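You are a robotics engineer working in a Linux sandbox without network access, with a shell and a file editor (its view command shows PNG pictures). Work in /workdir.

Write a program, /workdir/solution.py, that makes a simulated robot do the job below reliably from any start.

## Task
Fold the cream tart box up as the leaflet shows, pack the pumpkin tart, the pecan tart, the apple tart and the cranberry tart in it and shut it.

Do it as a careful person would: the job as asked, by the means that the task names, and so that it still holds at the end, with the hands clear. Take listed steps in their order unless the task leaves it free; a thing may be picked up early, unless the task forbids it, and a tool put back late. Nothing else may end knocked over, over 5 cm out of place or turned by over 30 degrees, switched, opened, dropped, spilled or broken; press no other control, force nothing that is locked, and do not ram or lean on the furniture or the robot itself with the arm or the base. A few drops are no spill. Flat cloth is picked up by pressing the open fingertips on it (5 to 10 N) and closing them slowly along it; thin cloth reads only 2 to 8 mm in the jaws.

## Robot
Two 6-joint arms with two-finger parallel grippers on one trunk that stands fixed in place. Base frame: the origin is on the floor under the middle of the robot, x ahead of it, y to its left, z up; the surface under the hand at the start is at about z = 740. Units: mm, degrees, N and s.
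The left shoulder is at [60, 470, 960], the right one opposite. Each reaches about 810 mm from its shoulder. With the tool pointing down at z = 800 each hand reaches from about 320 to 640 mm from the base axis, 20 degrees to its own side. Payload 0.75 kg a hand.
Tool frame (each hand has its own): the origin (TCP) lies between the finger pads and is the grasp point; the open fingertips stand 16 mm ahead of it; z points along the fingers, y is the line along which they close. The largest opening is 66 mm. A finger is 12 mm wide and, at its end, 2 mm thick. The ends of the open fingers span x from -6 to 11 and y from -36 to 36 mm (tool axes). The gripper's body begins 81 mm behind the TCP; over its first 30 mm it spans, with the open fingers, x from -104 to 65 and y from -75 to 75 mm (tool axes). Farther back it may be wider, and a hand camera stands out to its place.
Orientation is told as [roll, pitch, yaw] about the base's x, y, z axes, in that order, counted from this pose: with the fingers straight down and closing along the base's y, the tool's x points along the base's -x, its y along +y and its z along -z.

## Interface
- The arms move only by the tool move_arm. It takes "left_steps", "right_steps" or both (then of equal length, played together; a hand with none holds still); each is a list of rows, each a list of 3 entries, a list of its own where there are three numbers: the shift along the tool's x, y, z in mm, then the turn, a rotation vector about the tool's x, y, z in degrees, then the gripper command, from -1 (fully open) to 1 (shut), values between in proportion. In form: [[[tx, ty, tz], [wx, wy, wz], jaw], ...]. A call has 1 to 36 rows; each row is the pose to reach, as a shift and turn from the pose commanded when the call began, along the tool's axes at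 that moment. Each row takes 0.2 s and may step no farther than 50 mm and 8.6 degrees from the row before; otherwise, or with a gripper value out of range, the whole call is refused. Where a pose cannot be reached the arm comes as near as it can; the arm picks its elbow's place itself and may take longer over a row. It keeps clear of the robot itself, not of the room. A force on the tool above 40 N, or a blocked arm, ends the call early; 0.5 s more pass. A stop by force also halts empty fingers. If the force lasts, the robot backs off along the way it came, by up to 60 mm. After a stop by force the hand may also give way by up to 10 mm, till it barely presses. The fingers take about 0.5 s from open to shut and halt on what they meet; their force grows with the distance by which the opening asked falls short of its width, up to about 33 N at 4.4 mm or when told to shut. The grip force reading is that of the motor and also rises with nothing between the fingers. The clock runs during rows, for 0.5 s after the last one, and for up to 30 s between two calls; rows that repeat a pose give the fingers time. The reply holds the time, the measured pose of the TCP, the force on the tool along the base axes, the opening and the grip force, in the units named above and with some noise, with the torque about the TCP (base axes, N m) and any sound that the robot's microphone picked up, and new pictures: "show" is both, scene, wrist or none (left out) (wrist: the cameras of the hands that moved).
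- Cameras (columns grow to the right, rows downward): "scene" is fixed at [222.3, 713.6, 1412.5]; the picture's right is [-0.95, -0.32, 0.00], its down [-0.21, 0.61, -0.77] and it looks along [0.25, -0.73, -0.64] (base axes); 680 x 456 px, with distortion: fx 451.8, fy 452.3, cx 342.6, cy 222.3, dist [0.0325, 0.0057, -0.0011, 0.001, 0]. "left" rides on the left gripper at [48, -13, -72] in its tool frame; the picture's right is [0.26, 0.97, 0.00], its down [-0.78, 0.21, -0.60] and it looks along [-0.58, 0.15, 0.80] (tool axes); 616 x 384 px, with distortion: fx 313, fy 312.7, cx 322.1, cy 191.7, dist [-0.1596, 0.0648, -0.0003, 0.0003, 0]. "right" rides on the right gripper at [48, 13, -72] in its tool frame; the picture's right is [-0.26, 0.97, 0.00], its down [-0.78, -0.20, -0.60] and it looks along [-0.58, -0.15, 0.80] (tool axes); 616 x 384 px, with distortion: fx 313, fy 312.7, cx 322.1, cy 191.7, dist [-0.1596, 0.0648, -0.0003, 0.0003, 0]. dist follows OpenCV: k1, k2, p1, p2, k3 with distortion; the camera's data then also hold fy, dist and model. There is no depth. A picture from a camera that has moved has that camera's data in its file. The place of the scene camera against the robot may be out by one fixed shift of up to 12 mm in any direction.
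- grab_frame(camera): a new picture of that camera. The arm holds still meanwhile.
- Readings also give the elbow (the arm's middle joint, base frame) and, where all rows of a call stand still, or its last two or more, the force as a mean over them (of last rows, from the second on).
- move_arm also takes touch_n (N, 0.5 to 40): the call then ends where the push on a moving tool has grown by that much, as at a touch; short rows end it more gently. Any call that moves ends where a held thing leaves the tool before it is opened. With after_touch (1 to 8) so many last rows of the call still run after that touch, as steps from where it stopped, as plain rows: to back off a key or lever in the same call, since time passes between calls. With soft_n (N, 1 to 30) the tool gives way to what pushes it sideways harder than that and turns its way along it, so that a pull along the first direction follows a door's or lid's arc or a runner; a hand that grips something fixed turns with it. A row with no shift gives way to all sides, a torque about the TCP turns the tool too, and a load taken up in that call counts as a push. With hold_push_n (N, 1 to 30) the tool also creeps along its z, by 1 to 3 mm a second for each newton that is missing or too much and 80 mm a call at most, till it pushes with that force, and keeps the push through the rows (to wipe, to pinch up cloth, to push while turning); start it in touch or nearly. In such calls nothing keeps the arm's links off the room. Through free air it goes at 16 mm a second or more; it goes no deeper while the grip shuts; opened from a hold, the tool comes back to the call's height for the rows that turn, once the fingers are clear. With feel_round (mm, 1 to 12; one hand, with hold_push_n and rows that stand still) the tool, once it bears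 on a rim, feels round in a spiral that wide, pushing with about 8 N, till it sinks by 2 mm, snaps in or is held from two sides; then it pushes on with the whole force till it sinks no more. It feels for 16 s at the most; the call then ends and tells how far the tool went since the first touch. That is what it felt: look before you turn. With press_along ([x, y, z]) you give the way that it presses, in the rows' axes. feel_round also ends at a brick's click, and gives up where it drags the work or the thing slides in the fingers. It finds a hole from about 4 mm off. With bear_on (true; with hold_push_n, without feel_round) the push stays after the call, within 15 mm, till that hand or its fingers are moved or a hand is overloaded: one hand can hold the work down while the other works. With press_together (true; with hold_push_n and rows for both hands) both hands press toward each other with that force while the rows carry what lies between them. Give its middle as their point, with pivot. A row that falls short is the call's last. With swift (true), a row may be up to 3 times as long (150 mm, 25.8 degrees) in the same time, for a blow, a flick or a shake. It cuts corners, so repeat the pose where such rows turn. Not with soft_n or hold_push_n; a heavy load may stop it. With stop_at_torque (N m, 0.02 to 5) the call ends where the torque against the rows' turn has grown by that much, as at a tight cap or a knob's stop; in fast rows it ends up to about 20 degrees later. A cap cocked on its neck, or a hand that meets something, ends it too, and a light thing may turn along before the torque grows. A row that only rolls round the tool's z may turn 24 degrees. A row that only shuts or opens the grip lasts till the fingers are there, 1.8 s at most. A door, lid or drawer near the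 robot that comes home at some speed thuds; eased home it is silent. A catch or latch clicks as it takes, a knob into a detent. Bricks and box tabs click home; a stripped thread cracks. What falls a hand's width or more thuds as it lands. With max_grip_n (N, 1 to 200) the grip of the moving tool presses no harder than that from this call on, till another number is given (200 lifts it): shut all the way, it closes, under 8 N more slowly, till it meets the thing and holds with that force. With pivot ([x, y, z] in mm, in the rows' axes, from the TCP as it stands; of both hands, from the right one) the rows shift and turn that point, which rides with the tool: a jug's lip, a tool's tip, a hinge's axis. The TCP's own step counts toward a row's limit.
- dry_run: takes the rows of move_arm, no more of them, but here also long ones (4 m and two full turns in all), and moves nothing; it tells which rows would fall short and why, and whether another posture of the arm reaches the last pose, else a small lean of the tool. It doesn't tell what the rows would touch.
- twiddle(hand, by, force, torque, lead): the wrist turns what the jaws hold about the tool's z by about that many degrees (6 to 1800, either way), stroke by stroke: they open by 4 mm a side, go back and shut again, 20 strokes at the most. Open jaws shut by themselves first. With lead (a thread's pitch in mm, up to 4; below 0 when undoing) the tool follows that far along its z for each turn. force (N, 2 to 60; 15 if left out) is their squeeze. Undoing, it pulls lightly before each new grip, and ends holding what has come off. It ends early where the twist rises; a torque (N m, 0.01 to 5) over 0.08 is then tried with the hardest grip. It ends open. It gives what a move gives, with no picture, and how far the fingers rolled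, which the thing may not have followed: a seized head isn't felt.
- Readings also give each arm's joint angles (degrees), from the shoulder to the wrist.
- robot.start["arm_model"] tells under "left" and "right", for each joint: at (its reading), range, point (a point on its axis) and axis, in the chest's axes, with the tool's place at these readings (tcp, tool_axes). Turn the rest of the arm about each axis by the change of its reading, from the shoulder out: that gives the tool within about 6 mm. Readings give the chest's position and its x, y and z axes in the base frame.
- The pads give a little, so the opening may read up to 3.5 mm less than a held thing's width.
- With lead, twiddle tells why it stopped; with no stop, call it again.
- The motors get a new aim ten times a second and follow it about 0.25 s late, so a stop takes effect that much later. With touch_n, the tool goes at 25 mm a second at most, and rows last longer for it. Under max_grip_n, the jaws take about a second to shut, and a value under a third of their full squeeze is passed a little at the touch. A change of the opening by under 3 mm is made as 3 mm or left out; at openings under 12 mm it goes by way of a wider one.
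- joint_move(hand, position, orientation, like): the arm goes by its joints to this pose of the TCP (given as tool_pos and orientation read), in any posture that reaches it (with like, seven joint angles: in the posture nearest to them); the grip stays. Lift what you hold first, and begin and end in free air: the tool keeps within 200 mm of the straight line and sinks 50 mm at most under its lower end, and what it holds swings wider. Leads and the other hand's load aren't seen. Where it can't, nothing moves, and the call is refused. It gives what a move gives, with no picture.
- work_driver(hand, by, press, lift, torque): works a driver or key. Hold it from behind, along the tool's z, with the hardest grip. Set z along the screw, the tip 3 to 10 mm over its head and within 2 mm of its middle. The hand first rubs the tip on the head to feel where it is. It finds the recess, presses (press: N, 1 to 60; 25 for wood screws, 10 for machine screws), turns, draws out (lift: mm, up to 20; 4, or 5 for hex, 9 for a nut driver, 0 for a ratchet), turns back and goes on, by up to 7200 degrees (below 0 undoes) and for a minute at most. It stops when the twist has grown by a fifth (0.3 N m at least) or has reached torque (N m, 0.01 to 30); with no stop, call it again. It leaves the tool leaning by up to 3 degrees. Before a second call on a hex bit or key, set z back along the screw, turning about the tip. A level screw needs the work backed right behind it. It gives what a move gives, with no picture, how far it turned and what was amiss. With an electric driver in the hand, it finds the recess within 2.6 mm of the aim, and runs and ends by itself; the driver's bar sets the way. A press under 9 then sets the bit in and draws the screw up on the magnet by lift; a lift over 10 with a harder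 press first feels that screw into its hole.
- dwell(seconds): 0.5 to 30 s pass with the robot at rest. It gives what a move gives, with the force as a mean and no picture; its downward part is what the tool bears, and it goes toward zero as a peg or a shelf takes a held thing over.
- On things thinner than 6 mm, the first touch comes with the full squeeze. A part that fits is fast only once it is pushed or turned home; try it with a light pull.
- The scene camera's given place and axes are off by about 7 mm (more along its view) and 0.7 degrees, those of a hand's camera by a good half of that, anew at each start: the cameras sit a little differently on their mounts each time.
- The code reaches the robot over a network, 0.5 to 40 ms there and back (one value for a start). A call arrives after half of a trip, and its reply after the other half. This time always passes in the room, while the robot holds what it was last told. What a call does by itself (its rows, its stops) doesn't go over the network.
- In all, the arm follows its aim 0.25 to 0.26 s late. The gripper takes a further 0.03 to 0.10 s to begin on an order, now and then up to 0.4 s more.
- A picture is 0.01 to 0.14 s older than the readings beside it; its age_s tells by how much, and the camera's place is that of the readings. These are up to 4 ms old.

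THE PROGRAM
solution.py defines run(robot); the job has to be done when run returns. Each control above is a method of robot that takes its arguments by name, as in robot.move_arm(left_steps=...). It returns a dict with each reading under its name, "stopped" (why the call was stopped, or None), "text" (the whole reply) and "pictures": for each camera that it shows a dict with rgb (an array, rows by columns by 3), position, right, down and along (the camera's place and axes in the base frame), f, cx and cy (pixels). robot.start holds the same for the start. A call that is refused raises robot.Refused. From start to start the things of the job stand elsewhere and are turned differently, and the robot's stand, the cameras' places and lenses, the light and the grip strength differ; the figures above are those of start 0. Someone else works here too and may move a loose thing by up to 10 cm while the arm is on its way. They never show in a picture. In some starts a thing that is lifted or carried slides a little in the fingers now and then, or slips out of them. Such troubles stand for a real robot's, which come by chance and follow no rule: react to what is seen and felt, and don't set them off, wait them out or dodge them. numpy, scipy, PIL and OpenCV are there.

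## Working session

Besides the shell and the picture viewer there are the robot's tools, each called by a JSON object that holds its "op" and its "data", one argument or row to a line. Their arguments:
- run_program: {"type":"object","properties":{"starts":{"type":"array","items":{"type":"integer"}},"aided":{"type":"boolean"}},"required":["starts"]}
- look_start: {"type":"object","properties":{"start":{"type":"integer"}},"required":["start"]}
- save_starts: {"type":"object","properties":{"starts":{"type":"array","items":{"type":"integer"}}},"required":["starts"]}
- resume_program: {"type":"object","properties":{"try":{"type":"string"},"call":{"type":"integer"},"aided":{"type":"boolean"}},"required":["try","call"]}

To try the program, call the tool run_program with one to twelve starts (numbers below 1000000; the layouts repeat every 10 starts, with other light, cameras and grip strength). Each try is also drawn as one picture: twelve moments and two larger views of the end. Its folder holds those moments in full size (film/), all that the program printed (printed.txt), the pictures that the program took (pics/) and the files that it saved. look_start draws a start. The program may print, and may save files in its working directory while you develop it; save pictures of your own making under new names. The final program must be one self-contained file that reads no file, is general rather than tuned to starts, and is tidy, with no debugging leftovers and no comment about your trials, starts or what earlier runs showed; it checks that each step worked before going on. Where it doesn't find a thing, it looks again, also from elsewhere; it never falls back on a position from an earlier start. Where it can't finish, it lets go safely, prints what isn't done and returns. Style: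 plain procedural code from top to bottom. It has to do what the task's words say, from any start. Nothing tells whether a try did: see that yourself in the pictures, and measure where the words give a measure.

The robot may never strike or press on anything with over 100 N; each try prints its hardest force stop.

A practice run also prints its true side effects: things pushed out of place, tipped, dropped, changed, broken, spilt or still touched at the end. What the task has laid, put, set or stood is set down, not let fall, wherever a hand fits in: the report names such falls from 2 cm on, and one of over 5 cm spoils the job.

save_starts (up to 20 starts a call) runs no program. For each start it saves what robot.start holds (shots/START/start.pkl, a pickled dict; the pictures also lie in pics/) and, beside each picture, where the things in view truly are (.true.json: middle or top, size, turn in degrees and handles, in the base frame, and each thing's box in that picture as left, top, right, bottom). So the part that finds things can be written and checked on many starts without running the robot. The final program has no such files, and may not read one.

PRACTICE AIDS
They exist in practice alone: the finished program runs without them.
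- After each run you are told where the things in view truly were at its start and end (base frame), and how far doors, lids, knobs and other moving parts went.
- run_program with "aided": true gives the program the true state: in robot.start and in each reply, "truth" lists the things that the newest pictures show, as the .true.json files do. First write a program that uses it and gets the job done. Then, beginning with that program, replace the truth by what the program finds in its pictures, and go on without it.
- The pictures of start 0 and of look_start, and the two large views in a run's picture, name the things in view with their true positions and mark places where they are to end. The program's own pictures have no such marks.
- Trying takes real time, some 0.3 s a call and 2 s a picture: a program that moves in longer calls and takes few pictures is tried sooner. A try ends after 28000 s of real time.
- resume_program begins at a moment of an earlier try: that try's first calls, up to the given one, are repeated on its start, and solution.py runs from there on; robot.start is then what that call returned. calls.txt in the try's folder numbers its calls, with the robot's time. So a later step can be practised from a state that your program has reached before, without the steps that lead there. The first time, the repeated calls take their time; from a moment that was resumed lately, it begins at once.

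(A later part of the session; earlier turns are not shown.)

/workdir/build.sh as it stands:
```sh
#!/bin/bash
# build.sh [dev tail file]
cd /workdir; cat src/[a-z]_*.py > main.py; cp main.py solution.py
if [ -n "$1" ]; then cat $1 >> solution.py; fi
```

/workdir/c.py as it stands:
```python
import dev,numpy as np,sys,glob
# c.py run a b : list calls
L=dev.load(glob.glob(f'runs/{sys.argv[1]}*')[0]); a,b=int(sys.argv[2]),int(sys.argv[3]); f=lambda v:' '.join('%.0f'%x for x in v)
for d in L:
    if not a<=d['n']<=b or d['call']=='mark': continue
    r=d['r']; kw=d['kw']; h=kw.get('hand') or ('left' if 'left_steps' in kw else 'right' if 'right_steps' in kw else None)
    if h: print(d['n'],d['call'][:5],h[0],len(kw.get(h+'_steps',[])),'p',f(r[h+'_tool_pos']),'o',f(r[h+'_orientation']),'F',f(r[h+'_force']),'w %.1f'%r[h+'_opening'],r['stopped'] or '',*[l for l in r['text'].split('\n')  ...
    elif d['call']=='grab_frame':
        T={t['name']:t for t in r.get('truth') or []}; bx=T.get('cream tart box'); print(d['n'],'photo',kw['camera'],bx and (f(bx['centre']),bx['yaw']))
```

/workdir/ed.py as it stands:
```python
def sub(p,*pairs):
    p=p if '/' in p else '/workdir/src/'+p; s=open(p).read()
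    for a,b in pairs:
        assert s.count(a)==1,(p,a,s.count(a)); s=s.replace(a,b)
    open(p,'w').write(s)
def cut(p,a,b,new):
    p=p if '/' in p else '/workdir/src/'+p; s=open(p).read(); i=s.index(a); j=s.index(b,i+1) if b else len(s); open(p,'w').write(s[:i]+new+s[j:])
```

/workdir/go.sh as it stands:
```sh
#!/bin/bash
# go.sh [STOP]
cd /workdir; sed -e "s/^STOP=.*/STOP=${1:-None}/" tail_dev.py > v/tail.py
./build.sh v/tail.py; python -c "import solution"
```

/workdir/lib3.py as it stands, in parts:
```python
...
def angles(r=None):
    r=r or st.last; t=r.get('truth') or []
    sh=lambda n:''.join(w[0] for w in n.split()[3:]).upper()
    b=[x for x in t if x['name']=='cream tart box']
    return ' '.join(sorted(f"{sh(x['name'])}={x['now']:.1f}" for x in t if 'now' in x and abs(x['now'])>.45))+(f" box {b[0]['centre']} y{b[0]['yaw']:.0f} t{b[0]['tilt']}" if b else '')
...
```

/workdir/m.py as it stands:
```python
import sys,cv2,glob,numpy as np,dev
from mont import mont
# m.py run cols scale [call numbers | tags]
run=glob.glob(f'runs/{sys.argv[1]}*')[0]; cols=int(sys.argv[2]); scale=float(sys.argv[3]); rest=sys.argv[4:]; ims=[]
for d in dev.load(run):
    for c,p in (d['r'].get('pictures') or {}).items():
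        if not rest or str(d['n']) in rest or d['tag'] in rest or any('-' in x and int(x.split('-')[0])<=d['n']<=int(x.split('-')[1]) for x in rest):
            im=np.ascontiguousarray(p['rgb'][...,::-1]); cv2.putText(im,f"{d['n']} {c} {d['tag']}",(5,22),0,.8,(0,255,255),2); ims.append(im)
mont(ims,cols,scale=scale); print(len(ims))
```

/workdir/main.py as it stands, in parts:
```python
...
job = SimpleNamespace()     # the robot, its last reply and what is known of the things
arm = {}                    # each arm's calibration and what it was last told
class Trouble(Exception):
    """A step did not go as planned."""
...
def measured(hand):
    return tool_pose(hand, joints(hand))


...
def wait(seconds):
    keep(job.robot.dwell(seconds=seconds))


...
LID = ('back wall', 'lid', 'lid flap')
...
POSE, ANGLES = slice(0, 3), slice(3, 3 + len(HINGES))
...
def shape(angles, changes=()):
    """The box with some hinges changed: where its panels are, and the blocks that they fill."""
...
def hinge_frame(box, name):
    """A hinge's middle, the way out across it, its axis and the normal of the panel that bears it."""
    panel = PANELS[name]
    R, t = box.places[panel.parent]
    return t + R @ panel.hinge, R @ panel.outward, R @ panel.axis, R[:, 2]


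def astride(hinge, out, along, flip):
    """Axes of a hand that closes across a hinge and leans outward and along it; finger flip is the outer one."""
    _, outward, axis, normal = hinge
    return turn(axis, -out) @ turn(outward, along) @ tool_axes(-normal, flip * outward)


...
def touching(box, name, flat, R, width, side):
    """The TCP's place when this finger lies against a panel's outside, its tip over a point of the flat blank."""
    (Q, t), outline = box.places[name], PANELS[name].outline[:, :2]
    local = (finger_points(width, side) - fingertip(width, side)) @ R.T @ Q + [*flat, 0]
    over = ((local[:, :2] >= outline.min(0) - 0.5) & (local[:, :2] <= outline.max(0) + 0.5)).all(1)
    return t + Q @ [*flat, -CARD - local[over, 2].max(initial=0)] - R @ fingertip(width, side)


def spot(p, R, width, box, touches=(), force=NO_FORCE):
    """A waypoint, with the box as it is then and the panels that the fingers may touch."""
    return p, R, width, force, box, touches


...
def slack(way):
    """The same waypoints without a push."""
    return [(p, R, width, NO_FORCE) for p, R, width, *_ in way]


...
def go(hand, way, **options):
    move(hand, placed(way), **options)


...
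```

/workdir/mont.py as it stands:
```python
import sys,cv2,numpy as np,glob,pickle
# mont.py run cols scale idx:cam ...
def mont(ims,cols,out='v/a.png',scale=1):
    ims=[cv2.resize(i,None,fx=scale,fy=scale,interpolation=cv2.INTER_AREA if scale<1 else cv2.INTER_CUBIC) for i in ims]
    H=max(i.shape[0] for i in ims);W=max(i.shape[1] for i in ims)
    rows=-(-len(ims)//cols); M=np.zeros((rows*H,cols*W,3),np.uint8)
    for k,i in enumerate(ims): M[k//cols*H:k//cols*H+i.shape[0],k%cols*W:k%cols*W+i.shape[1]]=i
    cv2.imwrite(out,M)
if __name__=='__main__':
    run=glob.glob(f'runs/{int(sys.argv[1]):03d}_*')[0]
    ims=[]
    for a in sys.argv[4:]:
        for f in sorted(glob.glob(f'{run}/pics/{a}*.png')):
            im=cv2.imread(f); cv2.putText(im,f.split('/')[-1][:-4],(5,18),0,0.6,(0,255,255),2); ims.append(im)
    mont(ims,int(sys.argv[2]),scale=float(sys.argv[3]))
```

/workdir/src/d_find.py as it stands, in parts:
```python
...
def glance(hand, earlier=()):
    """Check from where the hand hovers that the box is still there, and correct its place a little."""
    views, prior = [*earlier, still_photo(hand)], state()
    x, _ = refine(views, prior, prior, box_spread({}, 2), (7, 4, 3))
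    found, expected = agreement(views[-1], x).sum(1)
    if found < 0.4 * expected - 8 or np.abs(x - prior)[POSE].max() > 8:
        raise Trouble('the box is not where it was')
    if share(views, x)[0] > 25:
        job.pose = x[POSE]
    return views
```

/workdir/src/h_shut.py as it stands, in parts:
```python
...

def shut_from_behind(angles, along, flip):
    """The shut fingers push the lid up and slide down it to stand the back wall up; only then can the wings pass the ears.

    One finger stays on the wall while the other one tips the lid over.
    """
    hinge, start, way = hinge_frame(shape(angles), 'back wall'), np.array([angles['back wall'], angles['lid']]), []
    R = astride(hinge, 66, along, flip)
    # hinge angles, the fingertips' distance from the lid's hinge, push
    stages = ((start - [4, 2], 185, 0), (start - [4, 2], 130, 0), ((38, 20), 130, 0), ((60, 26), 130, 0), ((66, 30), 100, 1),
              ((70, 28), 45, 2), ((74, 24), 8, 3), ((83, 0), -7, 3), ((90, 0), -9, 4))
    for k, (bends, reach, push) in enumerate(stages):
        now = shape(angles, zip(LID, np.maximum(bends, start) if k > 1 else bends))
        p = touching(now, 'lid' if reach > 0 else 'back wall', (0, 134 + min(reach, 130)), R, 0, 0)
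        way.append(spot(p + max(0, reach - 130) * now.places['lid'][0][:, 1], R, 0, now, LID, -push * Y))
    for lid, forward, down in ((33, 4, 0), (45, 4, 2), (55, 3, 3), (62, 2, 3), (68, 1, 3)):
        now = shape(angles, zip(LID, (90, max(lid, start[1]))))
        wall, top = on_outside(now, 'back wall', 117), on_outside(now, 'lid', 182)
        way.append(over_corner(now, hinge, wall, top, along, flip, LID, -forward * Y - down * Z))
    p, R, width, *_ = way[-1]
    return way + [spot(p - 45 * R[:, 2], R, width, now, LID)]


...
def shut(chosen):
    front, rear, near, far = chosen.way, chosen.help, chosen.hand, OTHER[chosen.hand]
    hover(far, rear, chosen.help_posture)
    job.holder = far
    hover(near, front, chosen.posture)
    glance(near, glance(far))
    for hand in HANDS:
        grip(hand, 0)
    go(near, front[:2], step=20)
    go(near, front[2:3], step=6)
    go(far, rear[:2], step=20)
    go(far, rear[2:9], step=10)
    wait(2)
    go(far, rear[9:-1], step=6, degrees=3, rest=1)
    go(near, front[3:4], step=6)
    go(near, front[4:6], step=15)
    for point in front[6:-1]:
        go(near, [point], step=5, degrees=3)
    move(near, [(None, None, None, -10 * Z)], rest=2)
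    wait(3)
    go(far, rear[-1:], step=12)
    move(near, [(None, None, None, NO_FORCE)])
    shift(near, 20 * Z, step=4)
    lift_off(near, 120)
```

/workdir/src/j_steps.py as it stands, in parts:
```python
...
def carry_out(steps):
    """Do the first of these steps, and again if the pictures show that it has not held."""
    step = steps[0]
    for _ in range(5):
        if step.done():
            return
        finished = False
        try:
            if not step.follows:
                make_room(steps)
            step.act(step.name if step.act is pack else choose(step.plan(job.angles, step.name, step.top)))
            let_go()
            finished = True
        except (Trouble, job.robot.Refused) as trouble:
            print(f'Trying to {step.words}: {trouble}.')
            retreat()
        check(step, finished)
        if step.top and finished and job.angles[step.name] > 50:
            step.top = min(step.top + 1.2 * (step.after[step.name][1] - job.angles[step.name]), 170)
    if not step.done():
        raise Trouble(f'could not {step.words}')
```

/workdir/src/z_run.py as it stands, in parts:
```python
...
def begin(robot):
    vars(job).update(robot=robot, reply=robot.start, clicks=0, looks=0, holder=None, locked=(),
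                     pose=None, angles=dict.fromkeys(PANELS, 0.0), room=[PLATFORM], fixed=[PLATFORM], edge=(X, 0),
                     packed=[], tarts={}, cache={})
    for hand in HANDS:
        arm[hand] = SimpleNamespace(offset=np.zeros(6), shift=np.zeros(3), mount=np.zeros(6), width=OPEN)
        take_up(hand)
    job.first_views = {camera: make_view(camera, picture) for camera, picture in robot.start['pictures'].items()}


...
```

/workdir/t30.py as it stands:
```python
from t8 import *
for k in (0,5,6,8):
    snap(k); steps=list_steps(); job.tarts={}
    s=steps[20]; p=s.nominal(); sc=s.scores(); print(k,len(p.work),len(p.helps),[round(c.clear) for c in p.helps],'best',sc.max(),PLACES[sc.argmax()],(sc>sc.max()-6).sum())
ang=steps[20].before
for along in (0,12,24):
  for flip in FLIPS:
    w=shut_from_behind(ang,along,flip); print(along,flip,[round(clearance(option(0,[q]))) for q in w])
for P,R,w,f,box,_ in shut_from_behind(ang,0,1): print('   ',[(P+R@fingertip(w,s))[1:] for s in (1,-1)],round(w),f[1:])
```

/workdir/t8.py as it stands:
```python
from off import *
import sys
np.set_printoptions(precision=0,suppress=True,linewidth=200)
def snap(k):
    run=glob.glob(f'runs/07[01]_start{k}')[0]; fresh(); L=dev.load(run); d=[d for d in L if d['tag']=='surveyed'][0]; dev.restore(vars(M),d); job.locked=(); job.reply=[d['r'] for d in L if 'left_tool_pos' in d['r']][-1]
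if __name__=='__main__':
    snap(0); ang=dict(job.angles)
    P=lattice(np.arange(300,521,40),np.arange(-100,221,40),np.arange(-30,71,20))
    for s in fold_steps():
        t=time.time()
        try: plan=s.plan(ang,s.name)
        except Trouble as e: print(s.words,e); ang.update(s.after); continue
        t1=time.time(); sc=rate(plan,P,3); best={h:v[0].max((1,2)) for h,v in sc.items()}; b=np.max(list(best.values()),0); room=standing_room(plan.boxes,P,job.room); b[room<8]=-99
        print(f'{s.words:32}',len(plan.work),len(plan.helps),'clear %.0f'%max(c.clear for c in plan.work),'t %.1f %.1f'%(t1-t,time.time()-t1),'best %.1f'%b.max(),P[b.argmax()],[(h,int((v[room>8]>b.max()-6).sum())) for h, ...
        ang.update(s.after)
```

{"op": "resume_program", "data": {
  "try": "077_start2",
  "call": 732,
  "aided": true
}}

```text
start 2: the program ran to its end; ended at 1418 s after 129 calls; force stops 0; side effects: none; picture: runs/081_start2/film.png
truly, at the start (base frame, mm): cream tart box middle [482.0, 13.0, 741.0], turned 14.0 degrees; pumpkin tart middle [403.0, -270.0, 762.0], turned -68.0 degrees; cream tart box inside top [482.0, 15.0, 743.0], turned 14.0 degrees; pecan tart middle [436.0, -350.0, 762.0], turned -28.0 degrees; apple tart middle [492.0, -234.0, 762.0], turned 12.0 degrees; cranberry tart middle [524.0, -313.0, 762.0], turned 52.0 degrees; serving board middle [464.0, -292.0, 746.0], turned -68.0 degrees; cream tart box left side middle [379.0, -14.0, 741.0], turned to -0.0 degrees (shut 90.0, open 0.0); cream tart box left back ear middle [352.0, 90.0, 741.0], turned to 0.0 degrees (shut 90.0, open 0.0); cream tart box inner wall middle [523.0, -146.0, 741.0], turned to -0.0 degrees (shut 90.0, open 0.0); cream tart box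 left front ear middle [405.0, -118.0, 741.0], turned to -0.0 degrees (shut 90.0, open 0.0); cream tart box wall top middle [516.0, -119.0, 741.0], turned to -0.0 degrees (shut 90.0, open 0.0); cream tart box left lid wing middle [336.0, 195.0, 741.0], turned to 0.0 degrees (shut 90.0, open 0.0); cream tart box back wall middle [456.0, 117.0, 741.0], turned to -0.0 degrees (shut 90.0, open 0.0); cream tart box front wall middle [509.0, -91.0, 741.0], turned to -0.0 degrees (shut 90.0, open 0.0); cream tart box lid middle [430.0, 216.0, 741.0], turned to 0.0 degrees (shut 90.0, open 0.0)
truly, at the end (base frame, mm): cream tart box middle [374.0, -24.0, 741.0], turned -29.0 degrees; pumpkin tart middle [386.0, -61.0, 753.0], turned -67.0 degrees; cream tart box inside top [375.0, -23.0, 743.0], turned -29.0 degrees; pecan tart middle [333.0, -34.0, 753.0], turned -8.0 degrees; apple tart middle [418.0, -11.0, 753.0], turned 12.0 degrees; cranberry tart middle [360.0, 20.0, 753.0], turned 51.0 degrees; cream tart box left lid wing middle [397.0, 178.0, 811.0], turned to 86.4 degrees (shut 90.0, open 0.0); cream tart box lid flap middle [500.0, 202.0, 855.0], turned to 60.9 degrees (shut 90.0, open 0.0); serving board middle [464.0, -292.0, 746.0], turned -68.0 degrees; cream tart box wall top middle [336.0, -93.0, 793.0], turned to 90.2 degrees (shut 90.0, open 0.0); cream tart box lid middle [470.0, 147.0, 793.0], turned to 21.2 degrees (shut 90.0, open 0.0); cream tart box front wall middle [335.0, -96.0, 767.0], turned to 89.4 degrees (shut 90.0, open 0.0); cream tart box inner wall middle [338.0, -89.0, 767.0], turned to 89.0 degrees (shut 90.0, open 0.0); cream tart box left back ear middle [366.0, 71.0, 767.0], turned to 88.7 degrees (shut 90.0, open 0.0); cream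 tart box right side middle [446.0, -64.0, 767.0], turned to 89.2 degrees (shut 90.0, open 0.0); cream tart box right lid wing middle [535.0, 102.0, 811.0], turned to 83.7 degrees (shut 90.0, open 0.0)
truly, parts that move: cream tart box left side turns from 90 (shut) to 0 (open) degrees: -0 at the start, -0 to 89.2 on the way, 89.2 at the end; cream tart box left back ear turns from 90 (shut) to 0 (open) degrees: 0 at the start, 0 to 88.7 on the way, 88.7 at the end; cream tart box inner wall turns from 90 (shut) to 0 (open) degrees: -0 at the start, -0 to 89 on the way, 89 at the end; cream tart box left front ear turns from 90 (shut) to 0 (open) degrees: -0 at the start, -0 to 89.6 on the way, 89.6 at the end; cream tart box wall top turns from 90 (shut) to 0 (open) degrees: -0 at the start, -0 to 90.3 on the way, 90.2 at the end; cream tart box left lid wing turns from 90 (shut) to 0 (open) degrees: 0 at the start, 0 to 86.4 on the way, 86.4 at the end; cream tart box back wall turns from 90 (shut) to 0 (open) degrees: -0 at the start, -0 to 11.6 on the way, 11.6 at the end; cream tart box front wall turns from 90 (shut) to 0 (open) degrees: -0 at the start, -0 to 89.4 on the way, 89.4 at the end
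```

```bash
cd /workdir && sed -n '/^20 shut/,$p' runs/081_start2/out.txt | cut -c1-200
```

```text
20 shut the lid n 837 t 1386
   hand right cost 2.0 clear 18 posture 0 n 837
Trying to shut the lid: the box is not where it was.
   look 2 [376.  -32.5 -29.9] err [-0.2  1.4 -0.5]  n 856
GIVING UP too many tries
calls 861 robot s 1417.8 real s 300 cpu 42 06:43:20
```

```bash
cd /workdir && python c.py 081 838 848; cat g.py; python g.py 081 842 845
```

```text
838 joint l 0 p 540 244 955 o -38 17 -4 F -8 1 -1 w 65.6 
839 joint l 0 p 523 250 822 o -64 -0 -34 F -8 2 3 w 65.6 
840 joint r 0 p 335 -146 857 o 47 12 -28 F 0 -0 2 w 58.3 
842 photo left ('374 -24 741', -29.0)
843 move_ r 1 p 335 -146 857 o 47 12 -28 F 1 0 1 w 58.3 
844 move_ r 1 p 334 -147 862 o 46 12 -28 F 1 0 -3 w 58.3 
845 move_ l 1 p 524 249 822 o -64 -1 -34 F -4 0 1 w 65.6 
846 move_ l 1 p 524 249 830 o -64 -1 -34 F 8 -2 -3 w 65.6 
847 joint r 0 p 331 -329 1024 o 9 -20 21 F 2 0 -3 w 58.3 
848 joint l 0 p 553 355 967 o -12 -32 -53 F 6 -1 -0 w 65.6 
from off import *
import sys
# g.py run calls... : overlay of the model as the program had it
L=dev.load(glob.glob(f'runs/{sys.argv[1]}*')[0]); ims=[]; fresh(); dev.restore(vars(M),[x for x in L if x['tag']=='surveyed'][0])
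for d in L:
    if 'left_tool_pos' in d['r']: job.reply=d['r']
    if d['r'].get('pictures') and (str(d['n']) in sys.argv[2:] or any('-' in x and int(x.split('-')[0])<=d['n']<=int(x.split('-')[1]) for x in sys.argv[2:])):
        dev.restore(vars(M),d)
        for c,p in d['r']['pictures'].items():
            v=make_view(c,p); v.d=d; x0=state(); x,_=refine([v],x0,x0,box_spread({},2),(7,4,3)); print(d['n'],agreement(v,x).sum(1).round(),(x-x0)[:3].round(1)); ims.append(draw(v,x))
mont(ims,min(3,len(ims)))
842 [ 5. 41.] [ 0.  0. -0.]
```

View /workdir/v/a.png

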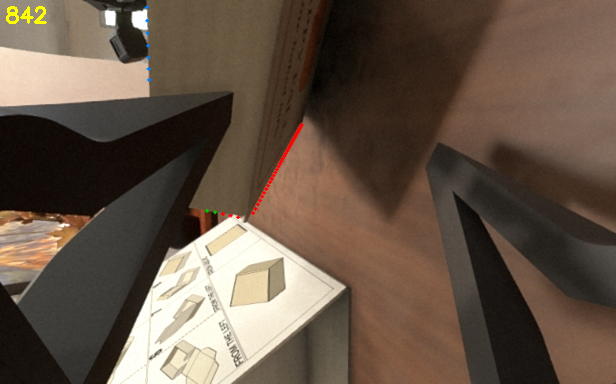

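```bash
cd /workdir && cat > v/e1.py <<'EOF'
from ed import sub,cut
sub('h_shut.py',("    glance(near, glance(far))\n","    glance(near)\n"))
sub('d_find.py',('''    """Check from where the hand hovers that the box is still there, and correct its place a little."""''',
'''    """Check from where the hand hovers that the box is still there, and correct its place a little.

    Edges in deep shade may not show, so a doubt that a proper look has just settled is not raised again.
    """'''),
('''    if found < 0.4 * expected - 8 or np.abs(x - prior)[POSE].max() > 8:
        raise Trouble('the box is not where it was')
    if share''','''    if found < 0.4 * expected - 8 or np.abs(x - prior)[POSE].max() > 8:
        if np.abs(job.doubted - job.pose).max() < 4:
            return list(earlier)
        job.doubted = job.pose
        raise Trouble('the box is not where it was')
    if share'''))
sub('z_run.py',("pose=None, angles","pose=None, doubted=np.zeros(3), angles"))
sub('j_steps.py',("    step = steps[0]\n    for _ in range(5):","    step, job.doubted = steps[0], np.zeros(3)\n    for _ in range(5):"))
sub('z_run.py',("pose=None, doubted=np.zeros(3), angles","pose=None, angles"))
EOF
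python v/e1.py && ./go.sh
```

```text
(no output)
```

{"op": "resume_program", "data": {
  "try": "077_start2",
  "call": 732,
  "aided": true
}}

```text
start 2: the program ran to its end; ended at 1495 s after 239 calls; force stops 0; side effects: none; picture: runs/082_start2/film.png
truly, at the start (base frame, mm): cream tart box middle [482.0, 13.0, 741.0], turned 14.0 degrees; pumpkin tart middle [403.0, -270.0, 762.0], turned -68.0 degrees; cream tart box inside top [482.0, 15.0, 743.0], turned 14.0 degrees; pecan tart middle [436.0, -350.0, 762.0], turned -28.0 degrees; apple tart middle [492.0, -234.0, 762.0], turned 12.0 degrees; cranberry tart middle [524.0, -313.0, 762.0], turned 52.0 degrees; serving board middle [464.0, -292.0, 746.0], turned -68.0 degrees; cream tart box left side middle [379.0, -14.0, 741.0], turned to -0.0 degrees (shut 90.0, open 0.0); cream tart box left back ear middle [352.0, 90.0, 741.0], turned to 0.0 degrees (shut 90.0, open 0.0); cream tart box inner wall middle [523.0, -146.0, 741.0], turned to -0.0 degrees (shut 90.0, open 0.0); cream tart box left front ear middle [405.0, -118.0, 741.0], turned to -0.0 degrees (shut 90.0, open 0.0); cream tart box wall top middle [516.0, -119.0, 741.0], turned to -0.0 degrees (shut 90.0, open 0.0); cream tart box left lid wing middle [336.0, 195.0, 741.0], turned to 0.0 degrees (shut 90.0, open 0.0); cream tart box back wall middle [456.0, 117.0, 741.0], turned to -0.0 degrees (shut 90.0, open 0.0); cream tart box front wall middle [509.0, -91.0, 741.0], turned to -0.0 degrees (shut 90.0, open 0.0); cream tart box lid middle [430.0, 216.0, 741.0], turned to 0.0 degrees (shut 90.0, open 0.0)
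truly, at the end (base frame, mm): cream tart box middle [331.0, -110.0, 741.0], turned -27.0 degrees; pumpkin tart middle [345.0, -146.0, 753.0], turned -65.0 degrees; cream tart box inside top [332.0, -109.0, 743.0], turned -27.0 degrees; pecan tart middle [292.0, -120.0, 753.0], turned -6.0 degrees; apple tart middle [375.0, -94.0, 753.0], turned 15.0 degrees; cranberry tart middle [315.0, -65.0, 753.0], turned 54.0 degrees; cream tart box wall top middle [296.0, -181.0, 793.0], turned to 90.2 degrees (shut 90.0, open 0.0); cream tart box front wall middle [294.0, -184.0, 767.0], turned to 89.4 degrees (shut 90.0, open 0.0); cream tart box inner wall middle [297.0, -177.0, 767.0], turned to 89.0 degrees (shut 90.0, open 0.0); cream tart box lid flap middle [432.0, 92.0, 882.0], turned to 76.7 degrees (shut 90.0, open 0.0); serving board middle [464.0, -292.0, 746.0], turned -68.0 degrees; cream tart box right side middle [404.0, -147.0, 767.0], turned to 89.2 degrees (shut 90.0, open 0.0); cream tart box left lid wing middle [338.0, 79.0, 826.0], turned to 86.4 degrees (shut 90.0, open 0.0); cream tart box lid middle [413.0, 54.0, 810.0], turned to 30.9 degrees (shut 90.0, open 0.0); cream tart box left side middle [258.0, -74.0, 767.0], turned to 89.3 degrees (shut 90.0, open 0.0); cream tart box right back ear middle [414.0, -64.0, 767.0], turned to 89.3 degrees (shut 90.0, open 0.0)
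truly, parts that move: cream tart box left side turns from 90 (shut) to 0 (open) degrees: -0 at the start, -0 to 89.3 on the way, 89.3 at the end; cream tart box left back ear turns from 90 (shut) to 0 (open) degrees: 0 at the start, 0 to 88.7 on the way, 88.5 at the end; cream tart box inner wall turns from 90 (shut) to 0 (open) degrees: -0 at the start, -0 to 89 on the way, 89 at the end; cream tart box left front ear turns from 90 (shut) to 0 (open) degrees: -0 at the start, -0 to 89.6 on the way, 89.6 at the end; cream tart box wall top turns from 90 (shut) to 0 (open) degrees: -0 at the start, -0 to 90.3 on the way, 90.2 at the end; cream tart box left lid wing turns from 90 (shut) to 0 (open) degrees: 0 at the start, 0 to 86.4 on the way, 86.4 at the end; cream tart box back wall turns from 90 (shut) to 0 (open) degrees: -0 at the start, -0 to 60.4 on the way, 15.1 at the end; cream tart box front wall turns from 90 (shut) to 0 (open) degrees: -0 at the start, -0 to 90.5 on the way, 89.4 at the end
```

```bash
cd /workdir && sed -n '/^20 shut/,$p' runs/082_start2/out.txt | cut -c1-200
```

```text
20 shut the lid n 837 t 1385
   hand right cost 2.0 clear 18 posture 0 n 837
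      r tips [-114   99] [-114   99] want [-115  100] [-115  100] F [-1  2] [0 0] box [-0. -2.  0.] BW 12 L 21 LF 61 LLW 86 RLW 84 LBE 89 RBE 90 848
      r tips [-100   40] [-100   40] want [-100   40] [-100   40] F [-2  3] [-1  0] box [-0. -2.  0.] BW 12 L 21 LF 61 LLW 86 RLW 84 LBE 89 RBE 90 851
      r tips [-85  39] [-85  39] want [-85  40] [-85  40] F [-2  2] [0 0] box [-0. -2.  0.] BW 12 L 21 LF 61 LLW 86 RLW 84 LBE 89 RBE 90 854
      l tips [304  82] [304  82] want [303  84] [303  84] F [ 2 -2] [-2  1] box [-0. -2.  0.] BW 12 L 21 LF 61 LLW 86 RLW 84 LBE 89 RBE 90 857
      l tips [255  62] [255  62] want [254  59] [254  59] F [ 2 -4] [-3  1] box [-0. -2.  0.] BW 12 L 21 LF 61 LLW 86 RLW 84 LBE 89 RBE 90 860
      l tips [195 143] [195 143] want [194 143] [194 143] F [ 2 -2] [-3  1] box [ 1. -1.  0.] BW 26 L 35 LF 61 LLW 86 RLW 84 LBE 89 RBE 90 863
      l tips [121 175] [121 175] want [119 176] [119 176] F [ 0 -2] [-2  1] box [ 1. -1.  0.] BW 43 L 48 LF 61 LLW 86 RLW 84 LBE 89 RBE 90 866
      l tips [ 94 150] [ 94 150] want [ 95 149] [ 95 149] F [1 1] [-2  2] box [ 1. -1.  0.] BW 50 L 52 LF 61 LLW 86 RLW 84 LBE 89 RBE 90 869
      l tips [93 96] [93 96] want [95 96] [95 96] F [1 2] [-3  1] box [ 1. -1.  0.] BW 56 L 54 LF 61 LLW 86 RLW 84 LBE 89 RBE 90 872
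      l tips [98 71] [98 71] want [97 60] [97 60] F [ 4 10] [-2  2] box [ 1. -1.  0.] BW 57 L 61 LF 61 LLW 86 RLW 84 LBE 89 RBE 90 875
      l tips [102  64] [102  64] want [90 46] [90 46] F [ 9 17] [-3  1] box [ 1. -2.  0.] BW 57 L 61 LF 61 LLW 86 RLW 84 LBE 89 RBE 90 878
      l tips [102  64] [102  64] want [84 45] [84 45] F [10 18] [-6  4] box [ 3. -3. -1.] BW 57 L 61 LF 61 LLW 86 RLW 84 LBE 89 RBE 90 881
      hold [ 0.8 -4.6 -0.7] WT 90 BW 58 L 61 n 883
      l tips [ 81 116] [106  58] want [57 95] [83 37] F [8 8] [-6  4] box [ 3. -4. -1.] BW 56 L 62 LF 61 LLW 86 RLW 84 LBE 89 RBE 90 886
      l tips [ 74 113] [108  59] want [49 89] [83 37] F [10 12] [-5  2] box [ 4. -3. -1.] BW 57 L 61 LF 62 LLW 86 RLW 83 LBE 89 RBE 90 889
      l tips [ 74 114] [113  66] want [43 83] [83 37] F [12 17] [-5  3] box [ 7. -4. -2.] BW 58 L 61 LF 62 LLW 86 RLW 83 LBE 89 RBE 90 892
      l tips [ 72 114] [115  71] want [40 78] [83 37] F [11 19] [-5  2] box [ 9. -3. -3.] BW 59 L 60 LF 62 LLW 86 RLW 82 LBE 89 RBE 90 895
      l tips [ 72 114] [117  76] want [38 73] [83 37] F [12 25] [-7  3] box [10. -4. -4.] BW 60 L 60 LF 62 LLW 86 RLW 82 LBE 89 RBE 90 898
      r tips [-85  41] [-85  41] want [-120   40] [-120   40] F [ 2 -3] [3 6] box [  5. -35.  -1.] BW 60 L 59 LF 62 LLW 86 RLW 82 LBE 89 RBE 89 901
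      r tips [-87 109] [-87 109] want [-120  110] [-120  110] F [ 0 -2] [4 7] box [  5. -35.  -1.] BW 60 L 59 LF 62 LLW 86 RLW 82 LBE 89 RBE 89 904
      r tips [ 19 126] [ 79 132] want [-79 127] [-18 133] F [-5  0] [1 1] box [  0. -98.   2.] BW 41 L 42 LF 78 LLW 86 RLW 82 LBE 88 RBE 89 907
      r tips [ 9 99] [ 64 104] want [-89  98] [-35 103] F [0 2] [1 1] box [  0. -98.   2.] BW 38 L 46 LF 90 LLW 86 RLW 82 LBE 88 RBE 89 910
      r tips [16 91] [ 63 104] want [-82  91] [-35 103] F [ 5 -2] [1 2] box [  0. -98.   2.] BW 37 L 48 LF 77 LLW 86 RLW 82 LBE 88 RBE 89 913
      r tips [26 79] [ 62 102] want [-71  79] [-36 101] F [ 3 -3] [-1  1] box [  0. -98.   2.] BW 37 L 48 LF 77 LLW 86 RLW 82 LBE 88 RBE 89 916
      r tips [33 74] [61 99] want [-65  74] [-36  99] F [1 1] [0 1] box [  0. -98.   2.] BW 37 L 48 LF 77 LLW 86 RLW 82 LBE 88 RBE 89 919
      r tips [29 64] [57 88] want [-67  66] [-40  89] F [0 0] [1 1] box [  0. -98.   2.] BW 37 L 48 LF 77 LLW 86 RLW 82 LBE 88 RBE 89 922
      r tips [28 63] [55 79] want [-69  63] [-42  80] F [-2  2] [1 1] box [  0. -98.   2.] BW 37 L 48 LF 77 LLW 86 RLW 82 LBE 88 RBE 89 925
      r tips [ 6 67] [56 81] want [-92  67] [-42  81] F [-3  1] [1 1] box [  0. -98.   2.] BW 37 L 48 LF 77 LLW 86 RLW 82 LBE 88 RBE 89 928
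      r tips [ 4 56] [54 69] want [-94  56] [-44  70] F [1 2] [1 2] box [  0. -98.   2.] BW 37 L 48 LF 77 LLW 86 RLW 82 LBE 88 RBE 89 931
      r tips [ 3 47] [53 61] want [-95  48] [-44  61] F [0 1] [0 1] box [  0. -98.   2.] BW 37 L 48 LF 77 LLW 86 RLW 82 LBE 88 RBE 89 934
      hold [-44.7 -87.3   2.3] WT 90 BW 37 L 47 LF 77 n 937
      l tips [165 109] [209  73] want [ 66 109] [111  72] F [-1 -2] [-1  0] box [  0. -98.   2.] BW 30 L 40 LF 77 LLW 86 RLW 82 LBE 88 RBE 89 940
   LOOK FAILED the box is not where or as it should be
   look 0 [377.4 -32.3 -29.7] err [44.7 87.3 -2.3] BW 88/15! L 92/31! LF 86/77! n 965
   OVERRIDE pose
   OVERRIDE back wall
   OVERRIDE lid
   OVERRIDE lid flap
GIVING UP too many tries
calls 971 robot s 1495.0 real s 435 cpu 54 06:49:38
```

```bash
cd /workdir && cat > v/e1.py <<'EOF'
from ed import sub,cut
cut('h_shut.py','def shut_from_behind','    for lid, forward, down','''def shut_from_behind(angles, along, flip):
    """The shut fingers swing the lid up and let it back; now they can get at the back wall and stand it up.

    Only then do the wings pass the ears, so one finger stays on the wall while the other one tips the lid over.
    """
    hinge, start, way = hinge_frame(shape(angles), 'back wall'), np.array([angles['back wall'], angles['lid']]), []
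    R = astride(hinge, 66, along, flip)
    # hinge angles, the fingertips' distance from the lid's hinge, push
    stages = ((start - [4, 2], 185, 0), (start - [4, 2], 130, 0), (start + [12, 5], 130, 0), ((60, 28), 130, 0), ((80, 30), 130, 1),
              ((62, 26), 130, 0), ((50, 24), 125, 0), ((50, 24), 12, 0), ((66, 24), 6, 2), ((82, 24), -7, 3), ((90, 24), -9, 4))
    for bends, reach, push in stages:
        now = shape(angles, zip(LID, bends))
        p = touching(now, 'lid' if reach > 0 else 'back wall', (0, 134 + min(reach, 130)), R, 0, 0)
        way.append(spot(p + max(0, reach - 130) * now.places['lid'][0][:, 1], R, 0, now, LID, -push * Y))
''')
sub('h_shut.py',("(90, max(lid, start[1]))","(90, lid)"),
('''    go(far, rear[2:9], step=10)
    wait(2)
    go(far, rear[9:-1], step=6, degrees=3, rest=1)
''','''    go(far, rear[2:5], step=14)
    wait(2)
    go(far, rear[5:8], step=14)
    for k in range(8, len(rear) - 1):
        go(far, [rear[k]], step=6, degrees=3)
        if np.linalg.norm(measured(far)[0] - arm[far].p) > 9:
            go(far, slack(rear[k - 1:6:-1] + rear[6:7] + rear[1::-1]), step=10)
            raise Trouble('the lid jams')
'''))
EOF
python v/e1.py && ./go.sh && python t30.py
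```

```text
0 28 12 [11, 11, 9, 8, 8, 9, 5, 4, 4, 5, 0, 0] best 14.47831678390503 [500. -75.  18.] 107
5 28 12 [11, 11, 9, 8, 8, 9, 5, 4, 4, 5, 0, 0] best 14.47831678390503 [360.  25.  -6.] 46
6 28 12 [11, 11, 9, 8, 8, 9, 5, 4, 4, 5, 0, 0] best 14.47831678390503 [380.   0.  -6.] 69
8 28 12 [11, 11, 9, 8, 8, 9, 5, 4, 4, 5, 0, 0] best 14.47831678390503 [400.  50.   6.] 29
0 1 [18, 18, 18, 18, 18, 18, 18, 18, 18, 12, 11, 18, 18, 18, 18, 18, 18]
0 -1 [18, 18, 18, 18, 18, 18, 18, 18, 18, 12, 11, 18, 18, 18, 18, 18, 18]
12 1 [18, 18, 18, 18, 18, 18, 18, 15, 18, 9, 8, 18, 18, 18, 18, 18, 18]
12 -1 [18, 18, 18, 18, 18, 18, 18, 16, 18, 10, 9, 18, 18, 18, 18, 18, 18]
24 1 [18, 14, 18, 18, 18, 18, 18, 8, 15, 5, 4, 18, 18, 18, 18, 18, 18]
24 -1 [18, 16, 18, 18, 18, 18, 18, 10, 15, 6, 5, 18, 18, 18, 18, 18, 18]
    [array([305.,  82.]), array([305.,  82.])] 0 [0. 0.]
    [array([255.,  59.]), array([255.,  59.])] 0 [0. 0.]
    [array([217., 121.]), array([217., 121.])] 0 [0. 0.]
    [array([115., 177.]), array([115., 177.])] 0 [0. 0.]
    [array([ 48., 176.]), array([ 48., 176.])] 0 [-1. -0.]
    [array([113., 178.]), array([113., 178.])] 0 [0. 0.]
    [array([152., 161.]), array([152., 161.])] 0 [0. 0.]
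    [array([121.,  52.]), array([121.,  52.])] 0 [0. 0.]
    [array([105.,  55.]), array([105.,  55.])] 0 [-2. -0.]
    [array([90., 46.]), array([90., 46.])] 0 [-3. -0.]
    [array([84., 45.]), array([84., 45.])] 0 [-4. -0.]
    [array([83., 37.]), array([57., 95.])] 64 [-4. -0.]
    [array([83., 37.]), array([49., 89.])] 62 [-4. -2.]
    [array([83., 37.]), array([43., 83.])] 61 [-3. -3.]
    [array([83., 37.]), array([40., 78.])] 59 [-2. -3.]
    [array([83., 37.]), array([38., 73.])] 58 [-1. -3.]
    [array([111.,  72.]), array([ 66., 109.])] 58 [0. 0.]
```

```bash
cd /workdir && sed -i 's/rear\[k - 1:6:-1\] + rear\[6:7\] + rear\[1::-1\]/rear[k - 1:5:-1] + rear[2::-1]/' src/h_shut.py && ./go.sh
```

```text
(no output)
```

{"op": "resume_program", "data": {
  "try": "077_start2",
  "call": 732,
  "aided": true
}}

```text
start 2: the program ran to its end; ended at 1472 s after 233 calls; force stops 0; side effects: none; picture: runs/083_start2/film.png
truly, at the start (base frame, mm): cream tart box middle [482.0, 13.0, 741.0], turned 14.0 degrees; pumpkin tart middle [403.0, -270.0, 762.0], turned -68.0 degrees; cream tart box inside top [482.0, 15.0, 743.0], turned 14.0 degrees; pecan tart middle [436.0, -350.0, 762.0], turned -28.0 degrees; apple tart middle [492.0, -234.0, 762.0], turned 12.0 degrees; cranberry tart middle [524.0, -313.0, 762.0], turned 52.0 degrees; serving board middle [464.0, -292.0, 746.0], turned -68.0 degrees; cream tart box left side middle [379.0, -14.0, 741.0], turned to -0.0 degrees (shut 90.0, open 0.0); cream tart box left back ear middle [352.0, 90.0, 741.0], turned to 0.0 degrees (shut 90.0, open 0.0); cream tart box inner wall middle [523.0, -146.0, 741.0], turned to -0.0 degrees (shut 90.0, open 0.0); cream tart box left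 front ear middle [405.0, -118.0, 741.0], turned to -0.0 degrees (shut 90.0, open 0.0); cream tart box wall top middle [516.0, -119.0, 741.0], turned to -0.0 degrees (shut 90.0, open 0.0); cream tart box left lid wing middle [336.0, 195.0, 741.0], turned to 0.0 degrees (shut 90.0, open 0.0); cream tart box back wall middle [456.0, 117.0, 741.0], turned to -0.0 degrees (shut 90.0, open 0.0); cream tart box front wall middle [509.0, -91.0, 741.0], turned to -0.0 degrees (shut 90.0, open 0.0); cream tart box lid middle [430.0, 216.0, 741.0], turned to 0.0 degrees (shut 90.0, open 0.0)
truly, at the end (base frame, mm): cream tart box middle [372.0, -26.0, 741.0], turned -28.0 degrees; serving board middle [464.0, -292.0, 746.0], turned -68.0 degrees; cream tart box wall top middle [335.0, -95.0, 793.0], turned to 90.2 degrees (shut 90.0, open 0.0); cream tart box lid flap middle [339.0, -88.0, 783.0], turned to 90.1 degrees (shut 90.0, open 0.0); cream tart box front wall middle [333.0, -98.0, 767.0], turned to 89.4 degrees (shut 90.0, open 0.0); cream tart box left back ear middle [362.0, 68.0, 767.0], turned to 89.4 degrees (shut 90.0, open 0.0); cream tart box right lid wing middle [442.0, -60.0, 779.0], turned to 87.8 degrees (shut 90.0, open 0.0); cream tart box right side middle [444.0, -65.0, 767.0], turned to 89.3 degrees (shut 90.0, open 0.0); cream tart box lid middle [376.0, -19.0, 798.0], turned to 88.6 degrees (shut 90.0, open 0.0); cream tart box back wall middle [411.0, 47.0, 767.0], turned to 87.2 degrees (shut 90.0, open 0.0); cream tart box left lid wing middle [305.0, 13.0, 779.0], turned to 87.8 degrees (shut 90.0, open 0.0); cream tart box left side middle [300.0, 12.0, 767.0], turned to 89.3 degrees (shut 90.0, open 0.0)
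truly, parts that move: cream tart box left side turns from 90 (shut) to 0 (open) degrees: -0 at the start, -0 to 89.3 on the way, 89.3 at the end; cream tart box left back ear turns from 90 (shut) to 0 (open) degrees: 0 at the start, 0 to 90.1 on the way, 89.4 at the end; cream tart box inner wall turns from 90 (shut) to 0 (open) degrees: -0 at the start, -0 to 89 on the way, 89 at the end; cream tart box left front ear turns from 90 (shut) to 0 (open) degrees: -0 at the start, -0 to 89.6 on the way, 89.6 at the end; cream tart box wall top turns from 90 (shut) to 0 (open) degrees: -0 at the start, -0 to 90.3 on the way, 90.2 at the end; cream tart box left lid wing turns from 90 (shut) to 0 (open) degrees: 0 at the start, 0 to 87.8 on the way, 87.8 at the end; cream tart box back wall turns from 90 (shut) to 0 (open) degrees: -0 at the start, -0 to 90.5 on the way, 87.2 at the end; cream tart box front wall turns from 90 (shut) to 0 (open) degrees: -0 at the start, -0 to 90.2 on the way, 89.4 at the end
```

```bash
cd /workdir && sed -n '/^20 shut/,$p' runs/083_start2/out.txt | cut -c1-200
```

```text
20 shut the lid n 837 t 1383
   hand right cost 2.0 clear 18 posture 0 n 837
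      r tips [-114   99] [-114   99] want [-115  100] [-115  100] F [-2  1] [-1  1] box [ 0. -1.  0.] BW 12 L 21 LF 61 LLW 86 RLW 84 LBE 89 RBE 90 848
      r tips [-100   39] [-100   39] want [-100   40] [-100   40] F [-3  2] [-1  1] box [ 0. -1.  0.] BW 12 L 21 LF 61 LLW 86 RLW 84 LBE 89 RBE 90 851
      r tips [-85  39] [-85  39] want [-85  40] [-85  40] F [-2  1] [-2  2] box [ 0. -1.  0.] BW 12 L 21 LF 61 LLW 86 RLW 84 LBE 89 RBE 90 854
      l tips [304  85] [304  85] want [303  83] [303  83] F [ 4 -3] [-2  2] box [ 0. -1.  0.] BW 12 L 21 LF 61 LLW 86 RLW 84 LBE 89 RBE 90 857
      l tips [254  61] [254  61] want [254  59] [254  59] F [ 3 -3] [-2  1] box [ 0. -1.  0.] BW 12 L 21 LF 61 LLW 86 RLW 84 LBE 89 RBE 90 860
      l tips [217 122] [217 122] want [216 120] [216 120] F [ 1 -2] [-3  1] box [ 0. -1.  0.] BW 20 L 31 LF 61 LLW 86 RLW 84 LBE 89 RBE 90 863
      l tips [117 177] [117 177] want [115 177] [115 177] F [ 0 -2] [-3  2] box [ 0. -1.  0.] BW 44 L 48 LF 61 LLW 86 RLW 84 LBE 89 RBE 90 866
      l tips [ 46 177] [ 46 177] want [ 48 176] [ 48 176] F [1 1] [-3  1] box [ 0. -1.  0.] BW 58 L 58 LF 61 LLW 86 RLW 84 LBE 89 RBE 90 869
      hold [-0.5 -1.4  0.2] WT 90 BW 58 L 58 n 871
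      l tips [116 180] [116 180] want [113 178] [113 178] F [ 1 -1] [-2  1] box [ 0. -1.  0.] BW 42 L 50 LF 61 LLW 86 RLW 84 LBE 89 RBE 90 874
      l tips [155 162] [155 162] want [152 161] [152 161] F [-1  1] [-2  2] box [ 0. -1.  0.] BW 34 L 44 LF 61 LLW 86 RLW 84 LBE 89 RBE 90 877
      l tips [126  52] [126  52] want [121  52] [121  52] F [0 3] [-1  2] box [ 0. -1.  0.] BW 40 L 44 LF 61 LLW 86 RLW 84 LBE 89 RBE 90 880
      l tips [106  58] [106  58] want [105  55] [105  55] F [ 1 -3] [-2  1] box [ 0. -1.  0.] BW 61 L 44 LF 61 LLW 86 RLW 84 LBE 89 RBE 90 883
      l tips [93 50] [93 50] want [90 46] [90 46] F [3 3] [-2  0] box [ 0. -1.  0.] BW 82 L 41 LF 61 LLW 86 RLW 84 LBE 89 RBE 90 886
      l tips [85 46] [85 46] want [84 45] [84 45] F [3 1] [-2  1] box [ 0. -1.  0.] BW 90 L 41 LF 61 LLW 86 RLW 84 LBE 90 RBE 90 889
      l tips [58 96] [85 38] want [57 95] [83 37] F [ 1 -4] [-2  2] box [-1. -3.  1.] BW 90 L 40 LF 61 LLW 86 RLW 84 LBE 90 RBE 90 892
      l tips [50 90] [84 36] want [49 89] [83 37] F [ 1 -2] [-2  2] box [-1. -3.  1.] BW 90 L 42 LF 61 LLW 86 RLW 85 LBE 90 RBE 90 895
      l tips [45 81] [85 35] want [43 83] [83 37] F [ 2 -2] [-3  1] box [-1. -3.  1.] BW 90 L 54 LF 62 LLW 87 RLW 87 LBE 90 RBE 90 898
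      l tips [40 76] [84 35] want [40 78] [83 37] F [ 2 -2] [-2  1] box [-2. -2.  1.] BW 90 L 61 LF 62 LLW 87 RLW 87 LBE 90 RBE 90 901
      l tips [39 73] [84 37] want [38 73] [83 37] F [ 1 -1] [-2  1] box [-1. -2.  1.] BW 90 L 65 LF 62 LLW 87 RLW 87 LBE 90 RBE 90 904
      r tips [-118   41] [-118   41] want [-120   40] [-120   40] F [ 2 -3] [ 1 -1] box [-1. -2.  1.] BW 90 L 64 LF 62 LLW 87 RLW 87 LBE 90 RBE 90 907
      r tips [-118  109] [-118  109] want [-120  110] [-120  110] F [ 0 -3] [2 0] box [-1. -2.  1.] BW 90 L 63 LF 62 LLW 87 RLW 87 LBE 90 RBE 90 910
      r tips [-78 127] [-17 133] want [-79 127] [-18 133] F [-5  0] [ 0 -1] box [-1. -2.  1.] BW 90 L 62 LF 62 LLW 87 RLW 87 LBE 90 RBE 90 913
      r tips [-87  99] [-32 104] want [-89  98] [-35 103] F [0 2] [ 0 -2] box [-1. -2.  1.] BW 90 L 66 LF 62 LLW 87 RLW 87 LBE 90 RBE 90 916
      r tips [-79  91] [-32 104] want [-82  91] [-35 103] F [ 5 -1] [ 1 -1] box [-0. -3.  1.] BW 90 L 66 LF 74 LLW 88 RLW 88 LBE 90 RBE 90 919
      r tips [-70  79] [-33 102] want [-71  79] [-36 101] F [ 3 -1] [ 2 -2] box [-0. -3.  1.] BW 90 L 69 LF 97 LLW 88 RLW 88 LBE 90 RBE 90 922
      r tips [-63  74] [-34  99] want [-65  74] [-36  99] F [0 2] [ 0 -2] box [-0. -3.  1.] BW 89 L 70 LF 110 LLW 88 RLW 88 LBE 90 RBE 90 925
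      r tips [-66  65] [-38  88] want [-67  66] [-40  89] F [-2  3] [1 0] box [-0. -3.  1.] BW 90 L 75 LF 108 LLW 88 RLW 88 LBE 90 RBE 90 928
      r tips [-67  63] [-39  80] want [-69  63] [-42  80] F [-5  2] [ 1 -1] box [-0. -3.  1.] BW 89 L 80 LF 106 LLW 88 RLW 88 LBE 90 RBE 90 931
      r tips [-87  69] [-37  82] want [-92  67] [-42  81] F [-2  2] [ 1 -1] box [-1. -4.  1.] BW 90 L 78 LF 96 LLW 88 RLW 88 LBE 90 RBE 90 934
      r tips [-89  57] [-39  70] want [-94  56] [-44  70] F [1 3] [ 1 -2] box [-1. -4.  1.] BW 90 L 83 LF 95 LLW 88 RLW 88 LBE 90 RBE 90 937
      r tips [-90  48] [-40  61] want [-95  48] [-44  61] F [0 2] [ 0 -1] box [-1. -4.  1.] BW 90 L 87 LF 92 LLW 88 RLW 88 LBE 90 RBE 90 940
      hold [-2.5 -3.4  1.2] WT 90 BW 90 L 88 LF 92 n 943
      l tips [ 71 110] [116  73] want [ 66 109] [111  72] F [ 0 -3] [0 2] box [-1. -4.  1.] BW 90 L 88 LF 92 LLW 88 RLW 88 LBE 90 RBE 90 946
   look 3 [373.7 -34.4 -29. ] err [-0.6  1.5 -0.7] BW 90/87 L 88/89 LF 100/90! n 964
DONE
calls 965 robot s 1472.3 real s 466 cpu 40 06:59:02
```

```bash
cd /workdir && python c.py 083 935 950; python m.py 083 3 0.8 940-965
```

```text
935 move_ r 3 p 351 -91 825 o 16 16 -32 F 1 0 3 w 51.7 
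936 photo scene ('372 -26 741', -28.0)
937 photo left ('372 -26 741', -28.0)
938 move_ r 2 p 351 -92 816 o 16 16 -32 F 0 0 2 w 51.5 
939 photo scene ('372 -26 741', -28.0)
940 photo left ('372 -26 741', -28.0)
941 move_ r 5 p 350 -93 814 o 16 16 -32 F -0 -0 2 w 51.7 
943 photo scene ('372 -26 741', -28.0)
944 move_ l 4 p 420 63 836 o -36 -1 -35 F 6 -4 -3 w 57.6 
945 photo scene ('372 -26 741', -28.0)
946 photo right None
947 move_ r 3 p 352 -90 818 o 17 16 -32 F 3 2 -2 w 51.7 
948 move_ r 5 p 350 -92 836 o 17 16 -32 F -0 1 -3 w 51.7 
949 move_ r 3 p 349 -92 883 o 17 16 -32 F 1 1 -3 w 51.7 
950 move_ l 2 p 420 63 837 o -36 -1 -35 F 4 -3 -2 w 57.6 
7
```

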